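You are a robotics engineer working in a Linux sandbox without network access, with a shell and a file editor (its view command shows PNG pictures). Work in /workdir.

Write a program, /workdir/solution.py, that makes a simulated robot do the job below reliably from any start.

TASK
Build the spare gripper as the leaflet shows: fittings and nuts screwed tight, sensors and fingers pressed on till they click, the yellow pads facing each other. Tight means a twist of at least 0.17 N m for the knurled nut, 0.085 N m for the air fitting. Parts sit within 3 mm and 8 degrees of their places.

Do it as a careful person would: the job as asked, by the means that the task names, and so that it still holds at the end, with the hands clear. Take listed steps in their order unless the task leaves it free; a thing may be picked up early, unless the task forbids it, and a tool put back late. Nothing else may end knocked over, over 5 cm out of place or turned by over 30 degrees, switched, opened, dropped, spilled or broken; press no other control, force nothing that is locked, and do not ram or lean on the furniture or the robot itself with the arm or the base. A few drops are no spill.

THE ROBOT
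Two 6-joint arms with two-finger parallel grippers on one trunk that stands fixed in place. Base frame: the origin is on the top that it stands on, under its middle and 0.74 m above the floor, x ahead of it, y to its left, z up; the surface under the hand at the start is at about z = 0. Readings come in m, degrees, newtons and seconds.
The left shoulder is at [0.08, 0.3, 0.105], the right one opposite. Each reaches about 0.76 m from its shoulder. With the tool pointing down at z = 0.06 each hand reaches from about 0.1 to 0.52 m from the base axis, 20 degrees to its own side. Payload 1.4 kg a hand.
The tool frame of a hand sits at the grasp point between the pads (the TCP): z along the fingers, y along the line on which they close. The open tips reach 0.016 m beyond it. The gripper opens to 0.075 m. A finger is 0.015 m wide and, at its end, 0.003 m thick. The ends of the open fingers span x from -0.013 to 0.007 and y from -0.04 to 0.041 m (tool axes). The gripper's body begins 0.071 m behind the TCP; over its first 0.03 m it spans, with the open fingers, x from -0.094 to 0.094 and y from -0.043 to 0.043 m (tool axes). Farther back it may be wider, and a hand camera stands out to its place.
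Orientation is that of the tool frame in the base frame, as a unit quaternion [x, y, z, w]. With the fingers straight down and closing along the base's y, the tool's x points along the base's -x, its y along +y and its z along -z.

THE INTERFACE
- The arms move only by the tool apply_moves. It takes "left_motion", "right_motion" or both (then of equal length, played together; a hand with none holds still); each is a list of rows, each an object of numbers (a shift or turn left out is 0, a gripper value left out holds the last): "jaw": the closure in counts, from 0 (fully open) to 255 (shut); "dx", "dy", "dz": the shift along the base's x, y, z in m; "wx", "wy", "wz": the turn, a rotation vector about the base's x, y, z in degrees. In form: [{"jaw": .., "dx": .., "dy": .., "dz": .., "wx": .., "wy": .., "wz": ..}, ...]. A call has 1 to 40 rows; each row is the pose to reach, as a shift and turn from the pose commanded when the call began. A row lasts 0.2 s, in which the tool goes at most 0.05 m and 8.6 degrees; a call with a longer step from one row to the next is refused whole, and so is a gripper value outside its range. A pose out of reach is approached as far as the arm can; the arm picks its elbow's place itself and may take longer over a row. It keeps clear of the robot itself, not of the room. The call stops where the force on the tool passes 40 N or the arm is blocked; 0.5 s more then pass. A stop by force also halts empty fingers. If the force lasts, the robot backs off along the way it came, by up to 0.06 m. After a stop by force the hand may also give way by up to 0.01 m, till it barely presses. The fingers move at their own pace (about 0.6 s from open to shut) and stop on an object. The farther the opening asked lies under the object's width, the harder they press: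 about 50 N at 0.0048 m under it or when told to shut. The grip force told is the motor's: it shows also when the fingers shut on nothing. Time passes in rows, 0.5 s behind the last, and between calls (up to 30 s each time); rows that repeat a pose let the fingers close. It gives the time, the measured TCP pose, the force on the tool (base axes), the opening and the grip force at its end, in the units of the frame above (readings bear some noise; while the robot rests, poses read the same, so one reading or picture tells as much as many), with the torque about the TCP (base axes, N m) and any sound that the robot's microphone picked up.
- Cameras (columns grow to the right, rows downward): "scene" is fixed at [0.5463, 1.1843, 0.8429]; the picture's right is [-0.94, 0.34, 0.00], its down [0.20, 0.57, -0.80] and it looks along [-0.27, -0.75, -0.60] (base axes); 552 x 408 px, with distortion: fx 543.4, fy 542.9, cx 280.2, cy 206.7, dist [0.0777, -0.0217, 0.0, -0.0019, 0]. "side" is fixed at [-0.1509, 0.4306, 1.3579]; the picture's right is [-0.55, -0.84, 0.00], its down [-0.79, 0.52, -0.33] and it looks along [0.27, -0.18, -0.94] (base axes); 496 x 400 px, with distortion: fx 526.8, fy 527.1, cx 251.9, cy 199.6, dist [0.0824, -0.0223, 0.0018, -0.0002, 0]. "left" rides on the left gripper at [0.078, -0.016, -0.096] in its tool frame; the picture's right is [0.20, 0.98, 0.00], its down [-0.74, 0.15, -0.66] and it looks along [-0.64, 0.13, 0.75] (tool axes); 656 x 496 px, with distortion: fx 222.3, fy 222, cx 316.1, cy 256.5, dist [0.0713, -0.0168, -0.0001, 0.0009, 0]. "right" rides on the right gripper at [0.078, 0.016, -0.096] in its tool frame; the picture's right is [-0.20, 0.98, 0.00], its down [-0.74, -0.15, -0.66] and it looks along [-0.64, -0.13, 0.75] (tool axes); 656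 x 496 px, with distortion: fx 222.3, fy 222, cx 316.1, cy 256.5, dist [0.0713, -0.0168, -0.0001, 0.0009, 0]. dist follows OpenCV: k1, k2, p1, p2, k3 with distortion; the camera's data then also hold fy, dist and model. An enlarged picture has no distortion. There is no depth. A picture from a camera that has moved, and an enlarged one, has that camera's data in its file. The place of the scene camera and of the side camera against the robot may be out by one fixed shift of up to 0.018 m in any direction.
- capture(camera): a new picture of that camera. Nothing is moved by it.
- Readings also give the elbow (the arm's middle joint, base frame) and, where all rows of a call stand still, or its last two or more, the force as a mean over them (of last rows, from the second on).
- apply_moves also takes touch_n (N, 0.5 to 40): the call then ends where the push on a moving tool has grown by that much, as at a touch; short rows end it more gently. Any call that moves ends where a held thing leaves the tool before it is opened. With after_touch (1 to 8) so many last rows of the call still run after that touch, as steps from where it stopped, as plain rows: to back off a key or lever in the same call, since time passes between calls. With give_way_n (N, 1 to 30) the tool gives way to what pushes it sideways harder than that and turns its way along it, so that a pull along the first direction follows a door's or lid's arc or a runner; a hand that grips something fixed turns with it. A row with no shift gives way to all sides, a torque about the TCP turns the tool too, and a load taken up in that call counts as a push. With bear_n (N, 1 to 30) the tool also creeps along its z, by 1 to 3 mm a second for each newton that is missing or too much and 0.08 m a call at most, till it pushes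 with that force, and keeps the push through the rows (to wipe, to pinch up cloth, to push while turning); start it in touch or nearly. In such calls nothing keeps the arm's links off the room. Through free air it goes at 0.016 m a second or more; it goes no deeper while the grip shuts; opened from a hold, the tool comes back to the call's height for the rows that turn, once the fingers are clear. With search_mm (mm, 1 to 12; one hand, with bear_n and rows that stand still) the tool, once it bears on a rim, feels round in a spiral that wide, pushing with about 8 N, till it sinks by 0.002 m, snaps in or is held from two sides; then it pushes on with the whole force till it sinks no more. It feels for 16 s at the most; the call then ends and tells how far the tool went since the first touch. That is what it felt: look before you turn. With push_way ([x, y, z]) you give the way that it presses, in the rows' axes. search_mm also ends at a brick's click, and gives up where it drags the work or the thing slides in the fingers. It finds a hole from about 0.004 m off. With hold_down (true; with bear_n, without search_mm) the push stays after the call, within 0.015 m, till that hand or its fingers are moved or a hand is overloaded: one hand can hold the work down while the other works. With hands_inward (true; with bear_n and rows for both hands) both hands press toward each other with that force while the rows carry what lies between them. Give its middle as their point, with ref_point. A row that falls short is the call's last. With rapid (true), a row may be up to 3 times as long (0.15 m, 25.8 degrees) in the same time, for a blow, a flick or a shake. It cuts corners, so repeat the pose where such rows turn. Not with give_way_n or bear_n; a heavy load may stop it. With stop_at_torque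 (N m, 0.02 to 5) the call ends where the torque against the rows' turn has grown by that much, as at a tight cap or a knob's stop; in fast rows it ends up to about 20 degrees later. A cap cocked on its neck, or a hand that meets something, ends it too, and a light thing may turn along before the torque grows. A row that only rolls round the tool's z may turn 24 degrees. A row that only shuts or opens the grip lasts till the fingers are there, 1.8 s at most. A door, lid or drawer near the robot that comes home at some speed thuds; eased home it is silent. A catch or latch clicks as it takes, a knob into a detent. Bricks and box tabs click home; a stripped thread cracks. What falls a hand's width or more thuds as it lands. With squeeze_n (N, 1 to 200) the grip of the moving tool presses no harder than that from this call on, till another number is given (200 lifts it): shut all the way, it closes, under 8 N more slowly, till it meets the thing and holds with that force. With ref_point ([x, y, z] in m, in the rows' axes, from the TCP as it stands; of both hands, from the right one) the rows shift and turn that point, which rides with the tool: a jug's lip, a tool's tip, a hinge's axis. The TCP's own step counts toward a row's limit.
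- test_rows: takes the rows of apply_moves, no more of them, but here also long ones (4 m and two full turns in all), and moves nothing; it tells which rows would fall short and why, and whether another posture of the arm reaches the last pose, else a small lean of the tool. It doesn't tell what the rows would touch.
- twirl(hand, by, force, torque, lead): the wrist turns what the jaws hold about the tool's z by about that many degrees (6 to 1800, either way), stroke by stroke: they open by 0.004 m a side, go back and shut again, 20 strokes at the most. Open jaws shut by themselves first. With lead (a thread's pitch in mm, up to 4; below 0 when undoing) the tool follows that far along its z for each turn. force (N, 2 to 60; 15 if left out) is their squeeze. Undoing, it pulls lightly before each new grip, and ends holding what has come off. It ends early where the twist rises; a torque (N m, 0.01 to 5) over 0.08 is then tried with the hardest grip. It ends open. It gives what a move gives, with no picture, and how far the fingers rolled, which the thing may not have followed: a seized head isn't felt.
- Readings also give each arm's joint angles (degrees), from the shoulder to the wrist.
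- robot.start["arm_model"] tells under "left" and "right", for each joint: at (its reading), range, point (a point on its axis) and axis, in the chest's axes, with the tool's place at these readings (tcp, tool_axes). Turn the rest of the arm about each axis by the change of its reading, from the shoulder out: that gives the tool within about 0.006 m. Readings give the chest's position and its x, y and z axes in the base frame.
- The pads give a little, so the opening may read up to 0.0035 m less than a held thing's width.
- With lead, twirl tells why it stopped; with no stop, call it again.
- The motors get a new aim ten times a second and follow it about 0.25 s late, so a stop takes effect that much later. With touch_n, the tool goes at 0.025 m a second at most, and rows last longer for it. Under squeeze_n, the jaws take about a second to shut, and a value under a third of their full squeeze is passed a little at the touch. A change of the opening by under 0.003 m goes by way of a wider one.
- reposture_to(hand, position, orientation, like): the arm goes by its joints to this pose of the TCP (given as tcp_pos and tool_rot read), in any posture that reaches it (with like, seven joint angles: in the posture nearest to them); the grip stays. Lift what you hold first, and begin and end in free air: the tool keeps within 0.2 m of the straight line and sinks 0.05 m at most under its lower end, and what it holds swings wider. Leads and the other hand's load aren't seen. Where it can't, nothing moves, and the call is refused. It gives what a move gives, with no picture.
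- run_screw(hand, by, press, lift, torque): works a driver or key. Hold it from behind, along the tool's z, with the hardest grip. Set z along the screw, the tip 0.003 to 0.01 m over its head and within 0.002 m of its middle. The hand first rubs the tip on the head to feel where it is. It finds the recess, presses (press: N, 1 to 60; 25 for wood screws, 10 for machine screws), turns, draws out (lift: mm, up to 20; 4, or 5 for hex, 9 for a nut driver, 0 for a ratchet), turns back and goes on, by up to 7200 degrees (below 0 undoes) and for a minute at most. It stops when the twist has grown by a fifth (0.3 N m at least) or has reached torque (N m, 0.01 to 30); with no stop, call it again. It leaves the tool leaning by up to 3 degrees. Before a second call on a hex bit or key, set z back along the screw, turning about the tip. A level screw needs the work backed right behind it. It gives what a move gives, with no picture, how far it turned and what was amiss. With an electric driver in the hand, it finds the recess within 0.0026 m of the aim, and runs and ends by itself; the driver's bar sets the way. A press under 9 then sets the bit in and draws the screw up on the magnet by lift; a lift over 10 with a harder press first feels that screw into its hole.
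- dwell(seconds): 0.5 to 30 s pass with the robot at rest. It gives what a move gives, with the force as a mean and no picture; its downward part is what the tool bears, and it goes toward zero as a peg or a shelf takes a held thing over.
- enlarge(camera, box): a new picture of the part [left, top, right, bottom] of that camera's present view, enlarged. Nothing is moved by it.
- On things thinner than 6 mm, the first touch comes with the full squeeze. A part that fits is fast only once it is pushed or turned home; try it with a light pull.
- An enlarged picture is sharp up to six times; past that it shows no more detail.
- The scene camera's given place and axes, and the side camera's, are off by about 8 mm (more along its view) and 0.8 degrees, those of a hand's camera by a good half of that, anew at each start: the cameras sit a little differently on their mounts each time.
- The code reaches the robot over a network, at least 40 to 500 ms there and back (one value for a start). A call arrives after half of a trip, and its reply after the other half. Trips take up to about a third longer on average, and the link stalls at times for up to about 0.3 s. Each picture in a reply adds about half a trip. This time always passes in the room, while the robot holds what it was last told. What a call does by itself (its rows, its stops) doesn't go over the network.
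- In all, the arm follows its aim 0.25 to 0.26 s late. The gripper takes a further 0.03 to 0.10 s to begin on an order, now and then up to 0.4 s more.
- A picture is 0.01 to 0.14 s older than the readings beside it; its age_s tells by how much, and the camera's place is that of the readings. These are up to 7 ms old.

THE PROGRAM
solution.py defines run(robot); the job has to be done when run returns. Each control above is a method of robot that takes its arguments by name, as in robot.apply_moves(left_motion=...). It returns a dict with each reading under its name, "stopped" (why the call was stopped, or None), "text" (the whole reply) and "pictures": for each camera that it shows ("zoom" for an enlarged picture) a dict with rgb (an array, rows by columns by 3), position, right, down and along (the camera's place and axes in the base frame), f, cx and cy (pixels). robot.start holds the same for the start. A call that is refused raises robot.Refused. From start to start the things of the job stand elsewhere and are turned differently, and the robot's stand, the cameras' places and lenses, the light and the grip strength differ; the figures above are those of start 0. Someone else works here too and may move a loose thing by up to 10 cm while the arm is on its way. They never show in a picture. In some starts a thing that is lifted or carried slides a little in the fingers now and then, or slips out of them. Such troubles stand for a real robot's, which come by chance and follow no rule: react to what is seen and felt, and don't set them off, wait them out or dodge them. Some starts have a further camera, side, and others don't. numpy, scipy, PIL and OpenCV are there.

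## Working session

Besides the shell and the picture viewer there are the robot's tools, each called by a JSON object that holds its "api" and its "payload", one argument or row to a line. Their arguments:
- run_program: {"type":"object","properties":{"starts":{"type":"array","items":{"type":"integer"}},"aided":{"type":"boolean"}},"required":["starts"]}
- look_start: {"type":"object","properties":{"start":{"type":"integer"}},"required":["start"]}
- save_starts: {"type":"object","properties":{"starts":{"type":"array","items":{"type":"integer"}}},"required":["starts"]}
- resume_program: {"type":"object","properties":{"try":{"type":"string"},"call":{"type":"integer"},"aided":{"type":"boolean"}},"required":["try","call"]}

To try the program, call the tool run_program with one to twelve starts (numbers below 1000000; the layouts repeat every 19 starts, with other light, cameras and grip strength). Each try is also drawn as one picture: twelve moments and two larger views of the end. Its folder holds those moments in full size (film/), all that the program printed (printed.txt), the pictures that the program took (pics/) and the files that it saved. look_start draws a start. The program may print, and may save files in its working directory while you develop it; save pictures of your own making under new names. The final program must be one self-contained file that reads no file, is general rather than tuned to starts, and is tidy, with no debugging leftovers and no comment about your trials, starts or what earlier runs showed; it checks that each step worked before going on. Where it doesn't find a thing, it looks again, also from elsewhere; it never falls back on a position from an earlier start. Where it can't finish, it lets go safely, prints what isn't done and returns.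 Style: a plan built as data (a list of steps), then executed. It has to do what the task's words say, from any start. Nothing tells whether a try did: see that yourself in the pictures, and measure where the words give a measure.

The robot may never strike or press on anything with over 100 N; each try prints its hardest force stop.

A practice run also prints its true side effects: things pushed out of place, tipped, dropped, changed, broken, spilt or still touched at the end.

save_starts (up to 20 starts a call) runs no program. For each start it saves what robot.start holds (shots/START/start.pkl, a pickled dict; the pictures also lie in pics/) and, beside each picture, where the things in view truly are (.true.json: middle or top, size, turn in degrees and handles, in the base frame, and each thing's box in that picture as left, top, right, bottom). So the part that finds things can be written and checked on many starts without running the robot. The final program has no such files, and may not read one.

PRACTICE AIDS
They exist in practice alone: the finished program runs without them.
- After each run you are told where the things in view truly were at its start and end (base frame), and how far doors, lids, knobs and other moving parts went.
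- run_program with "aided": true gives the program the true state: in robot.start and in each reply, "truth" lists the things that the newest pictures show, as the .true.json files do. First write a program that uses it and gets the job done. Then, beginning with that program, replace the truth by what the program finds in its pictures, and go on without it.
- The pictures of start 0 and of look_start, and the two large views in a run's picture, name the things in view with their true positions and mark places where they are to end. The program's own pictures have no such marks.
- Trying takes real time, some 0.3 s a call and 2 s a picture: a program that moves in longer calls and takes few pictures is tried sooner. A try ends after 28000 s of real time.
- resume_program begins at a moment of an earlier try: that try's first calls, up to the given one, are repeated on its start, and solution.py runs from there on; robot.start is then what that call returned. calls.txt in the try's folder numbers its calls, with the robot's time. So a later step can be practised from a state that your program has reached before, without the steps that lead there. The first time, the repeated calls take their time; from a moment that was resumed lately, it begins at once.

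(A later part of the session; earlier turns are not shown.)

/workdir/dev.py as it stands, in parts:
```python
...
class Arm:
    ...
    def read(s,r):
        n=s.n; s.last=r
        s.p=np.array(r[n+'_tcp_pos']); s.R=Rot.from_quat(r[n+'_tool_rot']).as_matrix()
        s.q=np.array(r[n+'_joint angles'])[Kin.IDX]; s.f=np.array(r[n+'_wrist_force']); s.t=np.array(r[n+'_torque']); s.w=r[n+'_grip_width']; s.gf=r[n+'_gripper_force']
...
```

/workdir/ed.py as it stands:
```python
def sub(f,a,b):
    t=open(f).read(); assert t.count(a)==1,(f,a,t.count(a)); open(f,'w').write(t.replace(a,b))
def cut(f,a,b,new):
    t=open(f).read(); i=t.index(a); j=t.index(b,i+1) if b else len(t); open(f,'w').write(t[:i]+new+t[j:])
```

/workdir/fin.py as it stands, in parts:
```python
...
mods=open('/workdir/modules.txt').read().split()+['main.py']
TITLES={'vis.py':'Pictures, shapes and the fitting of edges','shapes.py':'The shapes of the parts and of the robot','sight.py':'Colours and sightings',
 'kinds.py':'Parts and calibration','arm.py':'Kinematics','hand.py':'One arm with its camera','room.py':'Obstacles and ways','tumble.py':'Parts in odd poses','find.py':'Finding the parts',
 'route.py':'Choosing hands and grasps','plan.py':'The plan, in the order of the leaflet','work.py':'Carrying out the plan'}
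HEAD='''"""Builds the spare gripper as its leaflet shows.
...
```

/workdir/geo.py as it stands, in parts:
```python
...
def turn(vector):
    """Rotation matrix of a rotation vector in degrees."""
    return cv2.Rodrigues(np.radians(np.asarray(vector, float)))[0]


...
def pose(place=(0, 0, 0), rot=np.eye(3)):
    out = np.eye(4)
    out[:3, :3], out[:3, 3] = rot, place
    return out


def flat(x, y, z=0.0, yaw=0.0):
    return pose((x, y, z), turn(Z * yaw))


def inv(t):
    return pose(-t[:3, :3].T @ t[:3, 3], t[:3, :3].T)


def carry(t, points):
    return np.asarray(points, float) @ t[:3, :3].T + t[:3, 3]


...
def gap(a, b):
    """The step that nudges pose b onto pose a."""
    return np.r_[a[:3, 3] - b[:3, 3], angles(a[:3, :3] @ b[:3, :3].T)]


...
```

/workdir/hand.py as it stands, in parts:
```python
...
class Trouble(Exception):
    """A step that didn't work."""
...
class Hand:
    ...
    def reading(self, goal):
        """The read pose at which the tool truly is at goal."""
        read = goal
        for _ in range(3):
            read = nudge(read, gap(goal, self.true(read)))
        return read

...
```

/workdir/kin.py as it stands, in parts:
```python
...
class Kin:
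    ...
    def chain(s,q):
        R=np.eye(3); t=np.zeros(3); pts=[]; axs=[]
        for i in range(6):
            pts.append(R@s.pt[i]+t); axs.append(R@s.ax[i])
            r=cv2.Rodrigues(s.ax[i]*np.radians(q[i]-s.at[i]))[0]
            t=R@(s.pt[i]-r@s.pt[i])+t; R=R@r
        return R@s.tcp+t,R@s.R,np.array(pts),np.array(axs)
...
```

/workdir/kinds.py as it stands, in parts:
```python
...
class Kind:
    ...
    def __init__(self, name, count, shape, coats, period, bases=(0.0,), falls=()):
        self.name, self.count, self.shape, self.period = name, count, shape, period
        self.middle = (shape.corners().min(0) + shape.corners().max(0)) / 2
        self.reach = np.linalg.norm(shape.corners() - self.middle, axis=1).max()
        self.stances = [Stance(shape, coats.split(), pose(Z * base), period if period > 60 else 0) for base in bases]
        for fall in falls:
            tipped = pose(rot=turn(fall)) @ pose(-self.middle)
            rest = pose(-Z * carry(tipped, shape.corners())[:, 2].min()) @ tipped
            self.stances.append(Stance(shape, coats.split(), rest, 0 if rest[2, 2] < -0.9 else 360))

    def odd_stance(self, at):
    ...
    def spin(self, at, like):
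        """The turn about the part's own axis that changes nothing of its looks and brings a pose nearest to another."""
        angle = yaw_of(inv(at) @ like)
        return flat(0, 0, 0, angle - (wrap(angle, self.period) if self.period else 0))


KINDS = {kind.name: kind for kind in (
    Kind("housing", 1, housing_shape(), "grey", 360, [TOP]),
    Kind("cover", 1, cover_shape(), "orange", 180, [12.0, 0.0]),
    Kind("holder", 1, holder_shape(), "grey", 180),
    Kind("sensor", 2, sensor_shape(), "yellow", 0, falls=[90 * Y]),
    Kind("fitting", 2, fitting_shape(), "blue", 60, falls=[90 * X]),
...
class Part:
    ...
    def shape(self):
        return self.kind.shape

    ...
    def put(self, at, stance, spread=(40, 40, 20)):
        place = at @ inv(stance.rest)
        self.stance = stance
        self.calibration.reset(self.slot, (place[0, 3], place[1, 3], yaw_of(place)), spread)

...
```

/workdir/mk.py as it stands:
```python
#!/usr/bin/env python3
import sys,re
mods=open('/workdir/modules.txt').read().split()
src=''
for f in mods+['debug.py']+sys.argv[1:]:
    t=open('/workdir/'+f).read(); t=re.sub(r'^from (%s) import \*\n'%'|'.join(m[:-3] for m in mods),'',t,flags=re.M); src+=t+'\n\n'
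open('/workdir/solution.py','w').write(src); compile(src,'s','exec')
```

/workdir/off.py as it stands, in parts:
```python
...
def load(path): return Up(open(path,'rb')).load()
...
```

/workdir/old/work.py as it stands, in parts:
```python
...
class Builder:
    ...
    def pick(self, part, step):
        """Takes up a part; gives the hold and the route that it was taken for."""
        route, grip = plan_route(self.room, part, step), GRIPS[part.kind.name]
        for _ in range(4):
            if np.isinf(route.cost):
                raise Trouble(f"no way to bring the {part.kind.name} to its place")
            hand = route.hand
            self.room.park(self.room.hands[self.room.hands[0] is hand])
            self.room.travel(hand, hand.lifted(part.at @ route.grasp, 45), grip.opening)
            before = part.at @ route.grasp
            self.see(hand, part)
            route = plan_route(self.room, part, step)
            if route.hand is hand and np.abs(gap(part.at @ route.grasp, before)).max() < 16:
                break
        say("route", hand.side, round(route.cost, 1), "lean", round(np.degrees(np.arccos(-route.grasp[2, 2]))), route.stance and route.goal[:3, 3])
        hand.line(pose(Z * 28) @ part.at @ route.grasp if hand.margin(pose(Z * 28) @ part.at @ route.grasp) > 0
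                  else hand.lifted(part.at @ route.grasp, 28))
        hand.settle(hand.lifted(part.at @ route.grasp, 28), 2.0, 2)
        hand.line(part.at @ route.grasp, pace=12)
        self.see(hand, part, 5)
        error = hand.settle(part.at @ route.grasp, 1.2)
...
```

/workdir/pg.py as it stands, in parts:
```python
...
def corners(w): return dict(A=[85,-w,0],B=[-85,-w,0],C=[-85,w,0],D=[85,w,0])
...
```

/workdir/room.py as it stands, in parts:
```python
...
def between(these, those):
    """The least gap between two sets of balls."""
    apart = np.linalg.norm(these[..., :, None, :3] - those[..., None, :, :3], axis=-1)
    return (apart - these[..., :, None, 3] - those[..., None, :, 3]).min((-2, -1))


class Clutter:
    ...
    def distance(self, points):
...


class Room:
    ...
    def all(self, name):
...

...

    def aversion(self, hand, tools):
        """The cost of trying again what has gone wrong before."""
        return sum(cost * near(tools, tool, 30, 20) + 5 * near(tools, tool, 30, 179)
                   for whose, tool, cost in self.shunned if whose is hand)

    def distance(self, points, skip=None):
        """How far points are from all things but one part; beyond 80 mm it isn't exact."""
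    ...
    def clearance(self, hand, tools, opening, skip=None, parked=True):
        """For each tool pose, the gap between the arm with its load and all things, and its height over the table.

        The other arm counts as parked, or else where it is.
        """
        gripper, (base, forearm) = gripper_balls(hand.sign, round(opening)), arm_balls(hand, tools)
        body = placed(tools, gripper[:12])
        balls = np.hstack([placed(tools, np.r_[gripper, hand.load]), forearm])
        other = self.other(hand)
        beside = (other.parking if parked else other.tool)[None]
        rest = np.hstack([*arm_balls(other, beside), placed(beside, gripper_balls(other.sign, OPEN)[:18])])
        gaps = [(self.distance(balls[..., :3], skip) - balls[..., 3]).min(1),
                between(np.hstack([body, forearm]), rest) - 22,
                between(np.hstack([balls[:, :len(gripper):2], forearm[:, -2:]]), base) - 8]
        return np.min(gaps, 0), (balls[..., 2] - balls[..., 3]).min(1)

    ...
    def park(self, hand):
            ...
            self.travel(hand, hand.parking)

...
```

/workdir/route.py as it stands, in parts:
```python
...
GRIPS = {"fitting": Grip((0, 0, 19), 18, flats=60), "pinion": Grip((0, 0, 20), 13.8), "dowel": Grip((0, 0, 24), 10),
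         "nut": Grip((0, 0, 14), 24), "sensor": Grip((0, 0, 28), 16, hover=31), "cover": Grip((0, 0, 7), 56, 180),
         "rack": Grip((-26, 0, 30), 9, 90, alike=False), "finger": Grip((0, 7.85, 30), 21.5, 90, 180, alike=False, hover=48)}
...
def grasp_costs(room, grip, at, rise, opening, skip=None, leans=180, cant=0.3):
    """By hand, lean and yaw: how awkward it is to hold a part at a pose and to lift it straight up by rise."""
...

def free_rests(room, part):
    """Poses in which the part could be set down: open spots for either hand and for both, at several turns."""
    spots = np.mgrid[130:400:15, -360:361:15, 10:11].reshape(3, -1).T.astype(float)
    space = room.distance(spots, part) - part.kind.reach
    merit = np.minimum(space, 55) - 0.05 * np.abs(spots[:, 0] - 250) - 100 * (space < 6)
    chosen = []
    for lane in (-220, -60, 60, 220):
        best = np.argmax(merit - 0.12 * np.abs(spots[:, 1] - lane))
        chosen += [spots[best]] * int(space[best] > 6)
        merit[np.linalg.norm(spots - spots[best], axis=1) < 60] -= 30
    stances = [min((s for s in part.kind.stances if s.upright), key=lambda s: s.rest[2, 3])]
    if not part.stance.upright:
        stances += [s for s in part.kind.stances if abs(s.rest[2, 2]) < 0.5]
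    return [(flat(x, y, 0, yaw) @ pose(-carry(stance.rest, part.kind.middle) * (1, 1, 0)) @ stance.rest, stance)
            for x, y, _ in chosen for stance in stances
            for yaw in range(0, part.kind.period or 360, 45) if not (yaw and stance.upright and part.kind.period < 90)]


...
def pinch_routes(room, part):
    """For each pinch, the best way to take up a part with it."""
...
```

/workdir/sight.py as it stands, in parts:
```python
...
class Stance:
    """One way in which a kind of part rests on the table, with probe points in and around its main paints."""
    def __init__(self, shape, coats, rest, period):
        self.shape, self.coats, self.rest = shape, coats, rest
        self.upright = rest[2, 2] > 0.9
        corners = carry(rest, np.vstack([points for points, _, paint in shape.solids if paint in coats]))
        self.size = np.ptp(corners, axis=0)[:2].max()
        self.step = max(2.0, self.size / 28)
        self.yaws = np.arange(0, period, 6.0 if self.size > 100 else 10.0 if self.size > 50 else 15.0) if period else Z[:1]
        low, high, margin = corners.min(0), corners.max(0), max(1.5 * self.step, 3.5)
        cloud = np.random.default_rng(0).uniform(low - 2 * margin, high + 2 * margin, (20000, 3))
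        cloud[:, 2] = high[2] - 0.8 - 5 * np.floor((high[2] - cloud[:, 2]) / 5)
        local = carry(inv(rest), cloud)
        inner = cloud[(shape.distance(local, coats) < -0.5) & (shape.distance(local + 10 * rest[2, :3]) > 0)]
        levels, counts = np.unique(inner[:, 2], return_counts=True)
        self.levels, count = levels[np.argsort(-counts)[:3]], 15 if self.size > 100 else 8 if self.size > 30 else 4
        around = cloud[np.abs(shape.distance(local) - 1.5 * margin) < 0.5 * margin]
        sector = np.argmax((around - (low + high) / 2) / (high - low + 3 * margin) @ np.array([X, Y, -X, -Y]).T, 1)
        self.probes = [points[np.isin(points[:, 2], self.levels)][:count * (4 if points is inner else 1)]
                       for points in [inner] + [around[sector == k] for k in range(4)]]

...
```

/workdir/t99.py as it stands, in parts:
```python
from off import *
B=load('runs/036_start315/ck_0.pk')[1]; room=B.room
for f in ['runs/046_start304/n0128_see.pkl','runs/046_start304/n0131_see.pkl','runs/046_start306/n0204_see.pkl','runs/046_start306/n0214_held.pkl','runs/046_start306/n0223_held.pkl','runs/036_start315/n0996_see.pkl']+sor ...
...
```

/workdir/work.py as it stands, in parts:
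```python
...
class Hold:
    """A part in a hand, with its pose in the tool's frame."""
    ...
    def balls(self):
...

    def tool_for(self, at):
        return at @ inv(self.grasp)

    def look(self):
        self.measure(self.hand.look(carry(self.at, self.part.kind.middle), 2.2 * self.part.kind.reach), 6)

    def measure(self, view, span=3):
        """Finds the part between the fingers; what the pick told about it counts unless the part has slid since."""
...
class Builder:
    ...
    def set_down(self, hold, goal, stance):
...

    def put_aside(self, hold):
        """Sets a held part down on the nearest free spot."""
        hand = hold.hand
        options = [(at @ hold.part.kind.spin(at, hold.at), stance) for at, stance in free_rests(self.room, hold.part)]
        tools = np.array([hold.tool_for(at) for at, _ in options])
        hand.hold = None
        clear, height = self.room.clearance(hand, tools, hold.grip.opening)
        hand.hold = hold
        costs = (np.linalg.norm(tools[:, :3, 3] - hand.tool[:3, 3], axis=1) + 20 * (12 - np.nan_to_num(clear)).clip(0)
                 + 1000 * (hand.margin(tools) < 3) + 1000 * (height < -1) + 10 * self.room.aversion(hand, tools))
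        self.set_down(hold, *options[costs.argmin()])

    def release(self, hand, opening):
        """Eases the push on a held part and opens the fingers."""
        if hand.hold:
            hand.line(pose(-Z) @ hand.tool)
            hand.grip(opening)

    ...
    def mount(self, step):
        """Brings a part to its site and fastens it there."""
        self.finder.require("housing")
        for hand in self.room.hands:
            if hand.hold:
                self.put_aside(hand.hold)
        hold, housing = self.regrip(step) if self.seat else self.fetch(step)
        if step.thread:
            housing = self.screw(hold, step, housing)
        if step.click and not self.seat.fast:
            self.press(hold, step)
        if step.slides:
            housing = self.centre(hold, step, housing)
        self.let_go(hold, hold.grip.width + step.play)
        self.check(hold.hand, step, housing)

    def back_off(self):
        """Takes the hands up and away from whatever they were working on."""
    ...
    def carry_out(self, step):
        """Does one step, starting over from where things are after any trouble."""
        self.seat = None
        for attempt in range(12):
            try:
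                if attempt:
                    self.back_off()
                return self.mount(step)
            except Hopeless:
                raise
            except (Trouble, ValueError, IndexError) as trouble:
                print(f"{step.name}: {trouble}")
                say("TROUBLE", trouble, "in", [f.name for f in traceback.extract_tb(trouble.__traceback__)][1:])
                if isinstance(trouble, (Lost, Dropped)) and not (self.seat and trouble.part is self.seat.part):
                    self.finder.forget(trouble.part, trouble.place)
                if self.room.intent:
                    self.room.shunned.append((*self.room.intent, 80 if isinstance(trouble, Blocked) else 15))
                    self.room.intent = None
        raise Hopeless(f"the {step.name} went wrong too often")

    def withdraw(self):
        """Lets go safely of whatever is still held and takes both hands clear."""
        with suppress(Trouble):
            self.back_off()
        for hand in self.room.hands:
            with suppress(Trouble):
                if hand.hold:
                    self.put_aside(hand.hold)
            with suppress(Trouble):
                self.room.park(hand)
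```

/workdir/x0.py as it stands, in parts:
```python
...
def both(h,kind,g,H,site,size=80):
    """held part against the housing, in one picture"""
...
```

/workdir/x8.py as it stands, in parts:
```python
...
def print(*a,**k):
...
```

```bash
cd /workdir; python - <<'E'
from ed import *
sub('room.py','''        gaps = [(self.distance(balls[..., :3], skip) - balls[..., 3]).min(1),
                between(np.hstack([body, forearm]), rest) - 22,
                between(np.hstack([balls[:, :len(gripper):2], forearm[:, -2:]]), base) - 8]
''','''        own = between(np.hstack([balls[:, :len(gripper):2], forearm[:, -2:]]), base) - 8
        gaps = [(self.distance(balls[..., :3], skip) - balls[..., 3]).min(1),
                between(np.hstack([body, forearm]), rest) - 22, np.minimum(own, 3 * own)]
''')
sub('sight.py','''        self.shape, self.coats, self.rest = shape, coats, rest
''','''        self.shape, self.coats, self.rest, self.period = shape, coats, rest, period
''')
sub('kinds.py','''        for fall in falls:
            tipped = pose(rot=turn(fall)) @ pose(-self.middle)
            rest = pose(-Z * carry(tipped, shape.corners())[:, 2].min()) @ tipped
            self.stances.append(Stance(shape, coats.split(), rest, 0 if rest[2, 2] < -0.9 else 360))
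''','''        self.stances += [self.fallen(turn(fall)) for fall in falls]

    def fallen(self, rot):
        """The stance of a part that is turned so and touches the table."""
        tipped = pose(rot=rot) @ pose(-self.middle)
        rest = pose(-Z * carry(tipped, self.shape.corners())[:, 2].min()) @ tipped
        return Stance(self.shape, self.stances[0].coats, rest, 0 if rest[2, 2] < -0.99 and not self.period else 360)
''')
cut('route.py','def free_rests','\n\nRoute = ','''def free_rests(room, part, more=()):
    """Poses in which the part could be set down, also in more stances: open spots for either hand and for both."""
    spots = np.mgrid[130:400:15, -360:361:15, 10:11].reshape(3, -1).T.astype(float)
    space = room.distance(spots, part) - part.kind.reach
    merit = np.minimum(space, 55) - 0.05 * np.abs(spots[:, 0] - 250) - 100 * (space < 6)
    merit -= sum((170 - np.linalg.norm(spots - hand.chain.foot, axis=1)).clip(0) for hand in room.hands) / 2
    chosen = []
    for lane in (-220, -60, 60, 220):
        best = np.argmax(merit - 0.12 * np.abs(spots[:, 1] - lane))
        chosen += [spots[best]] * int(space[best] > 6)
        merit[np.linalg.norm(spots - spots[best], axis=1) < 60] -= 30
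    stances = [min((s for s in part.kind.stances if s.upright), key=lambda s: s.rest[2, 3]), *more]
    if not part.stance.upright:
        stances += [s for s in part.kind.stances if not s.upright and s.rest[2, 2] > min(part.stance.rest[2, 2], 0) - 0.5]
    return [(flat(x, y, 0, yaw) @ pose(-carry(stance.rest, part.kind.middle) * (1, 1, 0)) @ stance.rest, stance)
            for x, y, _ in chosen for stance in stances for yaw in range(0, stance.period or 1, 45)]
''')
cut('work.py','    def put_aside','\n    def release','''    def put_aside(self, hold):
        """Sets a held part down where it can be taken up well, if need be as it is turned now."""
        room, hand, part, grip = self.room, hold.hand, hold.part, GRIPS[hold.part.kind.name]
        options = []
        hand.hold = None
        for at, stance in free_rests(room, part, [part.kind.fallen(hold.at[:3, :3])]):
            at = at @ part.kind.spin(at, hold.at)
            cost = grasp_costs(room, hold, at, 10, hold.grip.opening, cant=1)[room.hands.index(hand)].min()
            if np.isfinite(cost):
                cost += min(grasp_costs(room, grip, at, 10, grip.opening).min(), 100) + 150 * (stance not in part.kind.stances)
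                options.append((cost + 0.03 * np.linalg.norm(gap(at, hold.at)[:3]), at, stance))
        hand.hold = hold
        if not options:
            raise Trouble(f"there is no place for the {part.kind.name}")
        self.set_down(hold, *min(options, key=lambda option: option[0])[1:])
''')
sub('work.py','''        return at @ inv(self.grasp)

''','''        return at @ inv(self.grasp)

    def on(self, at):
        return self.tool_for(at)[None, None]

''')
E
grep -n "def put_aside" -B3 -A22 work.py; grep -n "def free_rests" -A24 route.py | tail -10; cat geo.py | sed -n 1,73p
```

```text
167-        self.room.parts.append(part)
168-        self.let_go(hold, hold.grip.opening)
169-
170:    def put_aside(self, hold):
171-        """Sets a held part down where it can be taken up well, if need be as it is turned now."""
172-        room, hand, part, grip = self.room, hold.hand, hold.part, GRIPS[hold.part.kind.name]
173-        options = []
174-        hand.hold = None
175-        for at, stance in free_rests(room, part, [part.kind.fallen(hold.at[:3, :3])]):
176-            at = at @ part.kind.spin(at, hold.at)
177-            cost = grasp_costs(room, hold, at, 10, hold.grip.opening, cant=1)[room.hands.index(hand)].min()
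178-            if np.isfinite(cost):
179-                cost += min(grasp_costs(room, grip, at, 10, grip.opening).min(), 100) + 150 * (stance not in part.kind.stances)
180-                options.append((cost + 0.03 * np.linalg.norm(gap(at, hold.at)[:3]), at, stance))
181-        hand.hold = hold
182-        if not options:
183-            raise Trouble(f"there is no place for the {part.kind.name}")
184-        self.set_down(hold, *min(options, key=lambda option: option[0])[1:])
185-
186-    def release(self, hand, opening):
187-        """Eases the push on a held part and opens the fingers."""
188-        if hand.hold:
189-            hand.line(pose(-Z) @ hand.tool)
190-            hand.grip(opening)
191-
192-    def let_go(self, hold, opening):
139-            for x, y, _ in chosen for stance in stances for yaw in range(0, stance.period or 1, 45)]
140-
141-
142-Route = namedtuple("Route", "cost hand grip grasp goal stance")
143-
144-
145-def plan_route(room, part, step):
146-    route = best_route(room, part, step)
147-    if np.isinf(route.cost):
148-        raise Lost(part)
from collections import namedtuple
from contextlib import suppress
from functools import cached_property, lru_cache
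from operator import attrgetter
from typing import NamedTuple

import cv2
import numpy as np
from scipy.spatial import ConvexHull
from scipy.spatial.transform import Rotation

X, Y, Z = np.eye(3)


def unit(v):
    return np.asarray(v, float) / max(np.linalg.norm(v), 1e-12)


def turn(vector):
    """Rotation matrix of a rotation vector in degrees."""
    return cv2.Rodrigues(np.radians(np.asarray(vector, float)))[0]


def angles(rot):
    """Rotation vector in degrees of a rotation matrix."""
    return np.degrees(Rotation.from_matrix(rot[:3, :3]).as_rotvec())


def pose(place=(0, 0, 0), rot=np.eye(3)):
    out = np.eye(4)
    out[:3, :3], out[:3, 3] = rot, place
    return out


def flat(x, y, z=0.0, yaw=0.0):
    return pose((x, y, z), turn(Z * yaw))


def inv(t):
    return pose(-t[:3, :3].T @ t[:3, 3], t[:3, :3].T)


def carry(t, points):
    return np.asarray(points, float) @ t[:3, :3].T + t[:3, 3]


def nudge(t, step):
    """The pose shifted by step[:3] and turned about its own origin by step[3:], in outer axes."""
    return pose(t[:3, 3] + step[:3], turn(step[3:]) @ t[:3, :3])


def gap(a, b):
    """The step that nudges pose b onto pose a."""
    return np.r_[a[:3, 3] - b[:3, 3], angles(a[:3, :3] @ b[:3, :3].T)]


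def wrap(angle, period=360):
    return (angle + period / 2) % period - period / 2


def yaw_of(t):
    return np.degrees(np.arctan2(t[1, 0] - t[0, 1], t[0, 0] + t[1, 1]))


def squared(matrix):
    u, _, vt = np.linalg.svd(matrix)
    return u @ vt


def near(tools, tool, distance, angle):
    """Which tool poses are within a distance and an angle of one."""
    cosine = (np.einsum("...ij,ij", tools[..., :3, :3], tool[:3, :3]) - 1) / 2
    return (np.linalg.norm(tools[..., :3, 3] - tool[:3, 3], axis=-1) < distance) & (cosine > np.cos(np.radians(angle)))
```

```bash
cd /workdir; python - <<'E'
from ed import *
sub('route.py','''    merit -= sum((170 - np.linalg.norm(spots - hand.chain.foot, axis=1)).clip(0) for hand in room.hands) / 2
''','')
sub('work.py','''            cost = grasp_costs(room, hold, at, 10, hold.grip.opening, cant=1)''','''            cost = grasp_costs(room, hold, pose(3 * Z) @ at, 10, hold.grip.opening, cant=1)''')
sub('work.py','''    def on(self, at):
        return self.tool_for''','''    def on(self, at):
        """The one tool pose on the part at a pose, in the form that a grip gives."""
        return self.tool_for''')
sub('work.py','''                if self.room.intent:
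                    self.room.shunned.append((*self.room.intent, 80 if isinstance(trouble, Blocked) else 15))
                    self.room.intent = None
''','''                self.room.shun(trouble)
''')
sub('room.py','''    def aversion(self, hand, tools):''','''    def shun(self, trouble):
        """Remembers that the work at the pose last aimed at went wrong."""
        if self.intent:
            self.shunned.append((*self.intent, 80 if isinstance(trouble, Blocked) else 15))
        self.intent = None

    def aversion(self, hand, tools):''')
sub('work.py','''        for hand in self.room.hands:
            if hand.hold:
                self.put_aside(hand.hold)
        hold, housing = self.regrip''','''        self.empty_hands()
        hold, housing = self.regrip''')
sub('work.py','''    def release(self, hand, opening):''','''    def empty_hands(self):
        for hand in self.room.hands:
            if hand.hold:
                self.put_aside(hand.hold)

    def release(self, hand, opening):''')
t=open('work.py').read(); i=t.index('        with suppress(Trouble):\n            self.back_off()')
open('work.py','w').write(t[:i]+'''        for _ in range(4):
            try:
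                self.back_off()
                self.empty_hands()
                for hand in self.room.hands:
                    self.room.park(hand)
                return
            except (Trouble, ValueError, IndexError) as trouble:
                self.room.shun(trouble)
''')
E
cat > t100.py <<'E'
from off import *
import time
B=load('runs/036_start315/ck_0.pk')[1]; room=B.room
for k in KINDS.values(): print(k.name,[s.period for s in k.stances],end='; ')
print()
B.set_down=lambda hold,at,stance: print('   ->',carry(at,hold.part.kind.middle).round(),(hold.part.kind.stances+[stance]).index(stance),'slant',np.degrees(np.arccos(-hold.tool_for(at)[2,2])).round())
rng=np.random.default_rng(0)
for name in ('pinion','nut','rack','fitting','finger','cover','dowel','sensor'):
    part=room.all(name)[0]; kind=part.kind; old=(part.at,part.stance)
    for st in kind.stances[1:]+[kind.fallen(turn(180*X)),kind.fallen(turn(140*X))]:
        at=flat(190,-250,0,rng.uniform(0,360))@st.rest; part.put(at,st)
        r=min(pinch_routes(room,part),key=attrgetter('cost'))
        if np.isinf(r.cost): print(name,'no pinch'); continue
        hand=r.hand; hand.read=hand.reading(pose(Z*30)@part.at@r.grasp)
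        hold=Hold.__new__(Hold); hold.hand,hold.part,hold.grip,hold.grasp=hand,part,r.grip,inv(r.grasp); hand.hold=hold; room.parts.remove(part)
        t=time.process_time(); print(name,'tilt',np.degrees(np.arccos(st.rest[2,2].clip(-1,1))).round(),end='')
        try: B.put_aside(hold)
        except Trouble as e: print('  ',e)
        hand.hold=None; room.parts.append(part)
    part.put(*old)
print(time.process_time()-t)
E
./mk.py x14.py; export OMP_NUM_THREADS=1; python t100.py; (python t97.py 0 & python t97.py 1; wait)
```

```text
housing [360]; cover [180, 180]; holder [180]; sensor [0, 360]; fitting [0, 360]; nut [0, 360, 0]; pinion [0, 360, 0]; finger [360, 360, 360, 360]; rack [360, 360, 360]; dowel [0, 360]; 
pinion tilt 90.0   -> [ 250. -225.   10.] 1 slant 0.0
pinion tilt 180.0   -> [ 250. -225.   13.] 2 slant 0.0
pinion tilt 180.0   -> [ 250. -225.   13.] 2 slant 0.0
pinion tilt 140.0   -> [ 250. -225.   13.] 2 slant 40.0
nut tilt 90.0   -> [ 250. -225.   12.] 1 slant 1.0
nut tilt 180.0   -> [ 250. -225.    9.] 2 slant 0.0
nut tilt 180.0   -> [ 250. -225.    9.] 2 slant 0.0
nut tilt 140.0   -> [ 250. -225.    9.] 2 slant 25.0
rack tilt 90.0   -> [ 250. -225.    7.] 1 slant 35.0
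rack tilt 90.0   -> [ 250. -225.    7.] 2 slant 15.0
rack tilt 180.0   -> [ 250. -225.   18.] 3 slant 0.0
rack tilt 140.0   -> [ 250. -225.   16.] 3 slant 40.0
fitting tilt 90.0   -> [ 250. -225.    9.] 1 slant 0.0
fitting tilt 180.0   -> [ 250. -225.   17.] 2 slant 0.0
fitting tilt 140.0   -> [ 250. -225.   18.] 2 slant 15.0
finger tilt 90.0   -> [ 250. -225.   10.] 1 slant 25.0
finger tilt 90.0   -> [ 250. -225.   10.] 2 slant 0.0
finger tilt 90.0   -> [ 250. -225.   19.] 3 slant 0.0
finger tilt 180.0   -> [ 250. -225.   34.] 4 slant 0.0
finger tilt 140.0   -> [ 250. -225.   28.] 4 slant 15.0
cover tilt 0.0   -> [ 250. -225.    4.] 1 slant 25.0
cover no pinch
cover no pinch
dowel tilt 90.0   -> [ 250. -225.    5.] 1 slant 0.0
dowel tilt 180.0   -> [ 250. -225.   14.] 2 slant 0.0
dowel tilt 140.0   -> [ 265. -105.    5.] 1 slant 25.0
sensor tilt 90.0   -> [ 250. -225.    8.] 1 slant 0.0
sensor tilt 180.0   -> [ 250. -225.   23.] 2 slant 0.0
sensor tilt 140.0   -> [ 250. -225.   21.] 2 slant 0.0
0.19385682999999965
125
036_start315 12 finger [147. 355.  34.] cost 93 main 11 (2.8, 7.85, 55) True [0. 0. 0.]
123
```

```bash
cd /workdir; ./fin.py; cp solution.py old/ctx16/final_047.py; grep -nE "say\(|note\(|ROBOT|truth|open\(|debug" solution.py
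```

```text
unused total in overlay
unused total in overlay
unused score in sweep
unused score in sweep
undefined set()
2437 lines; long: []
```

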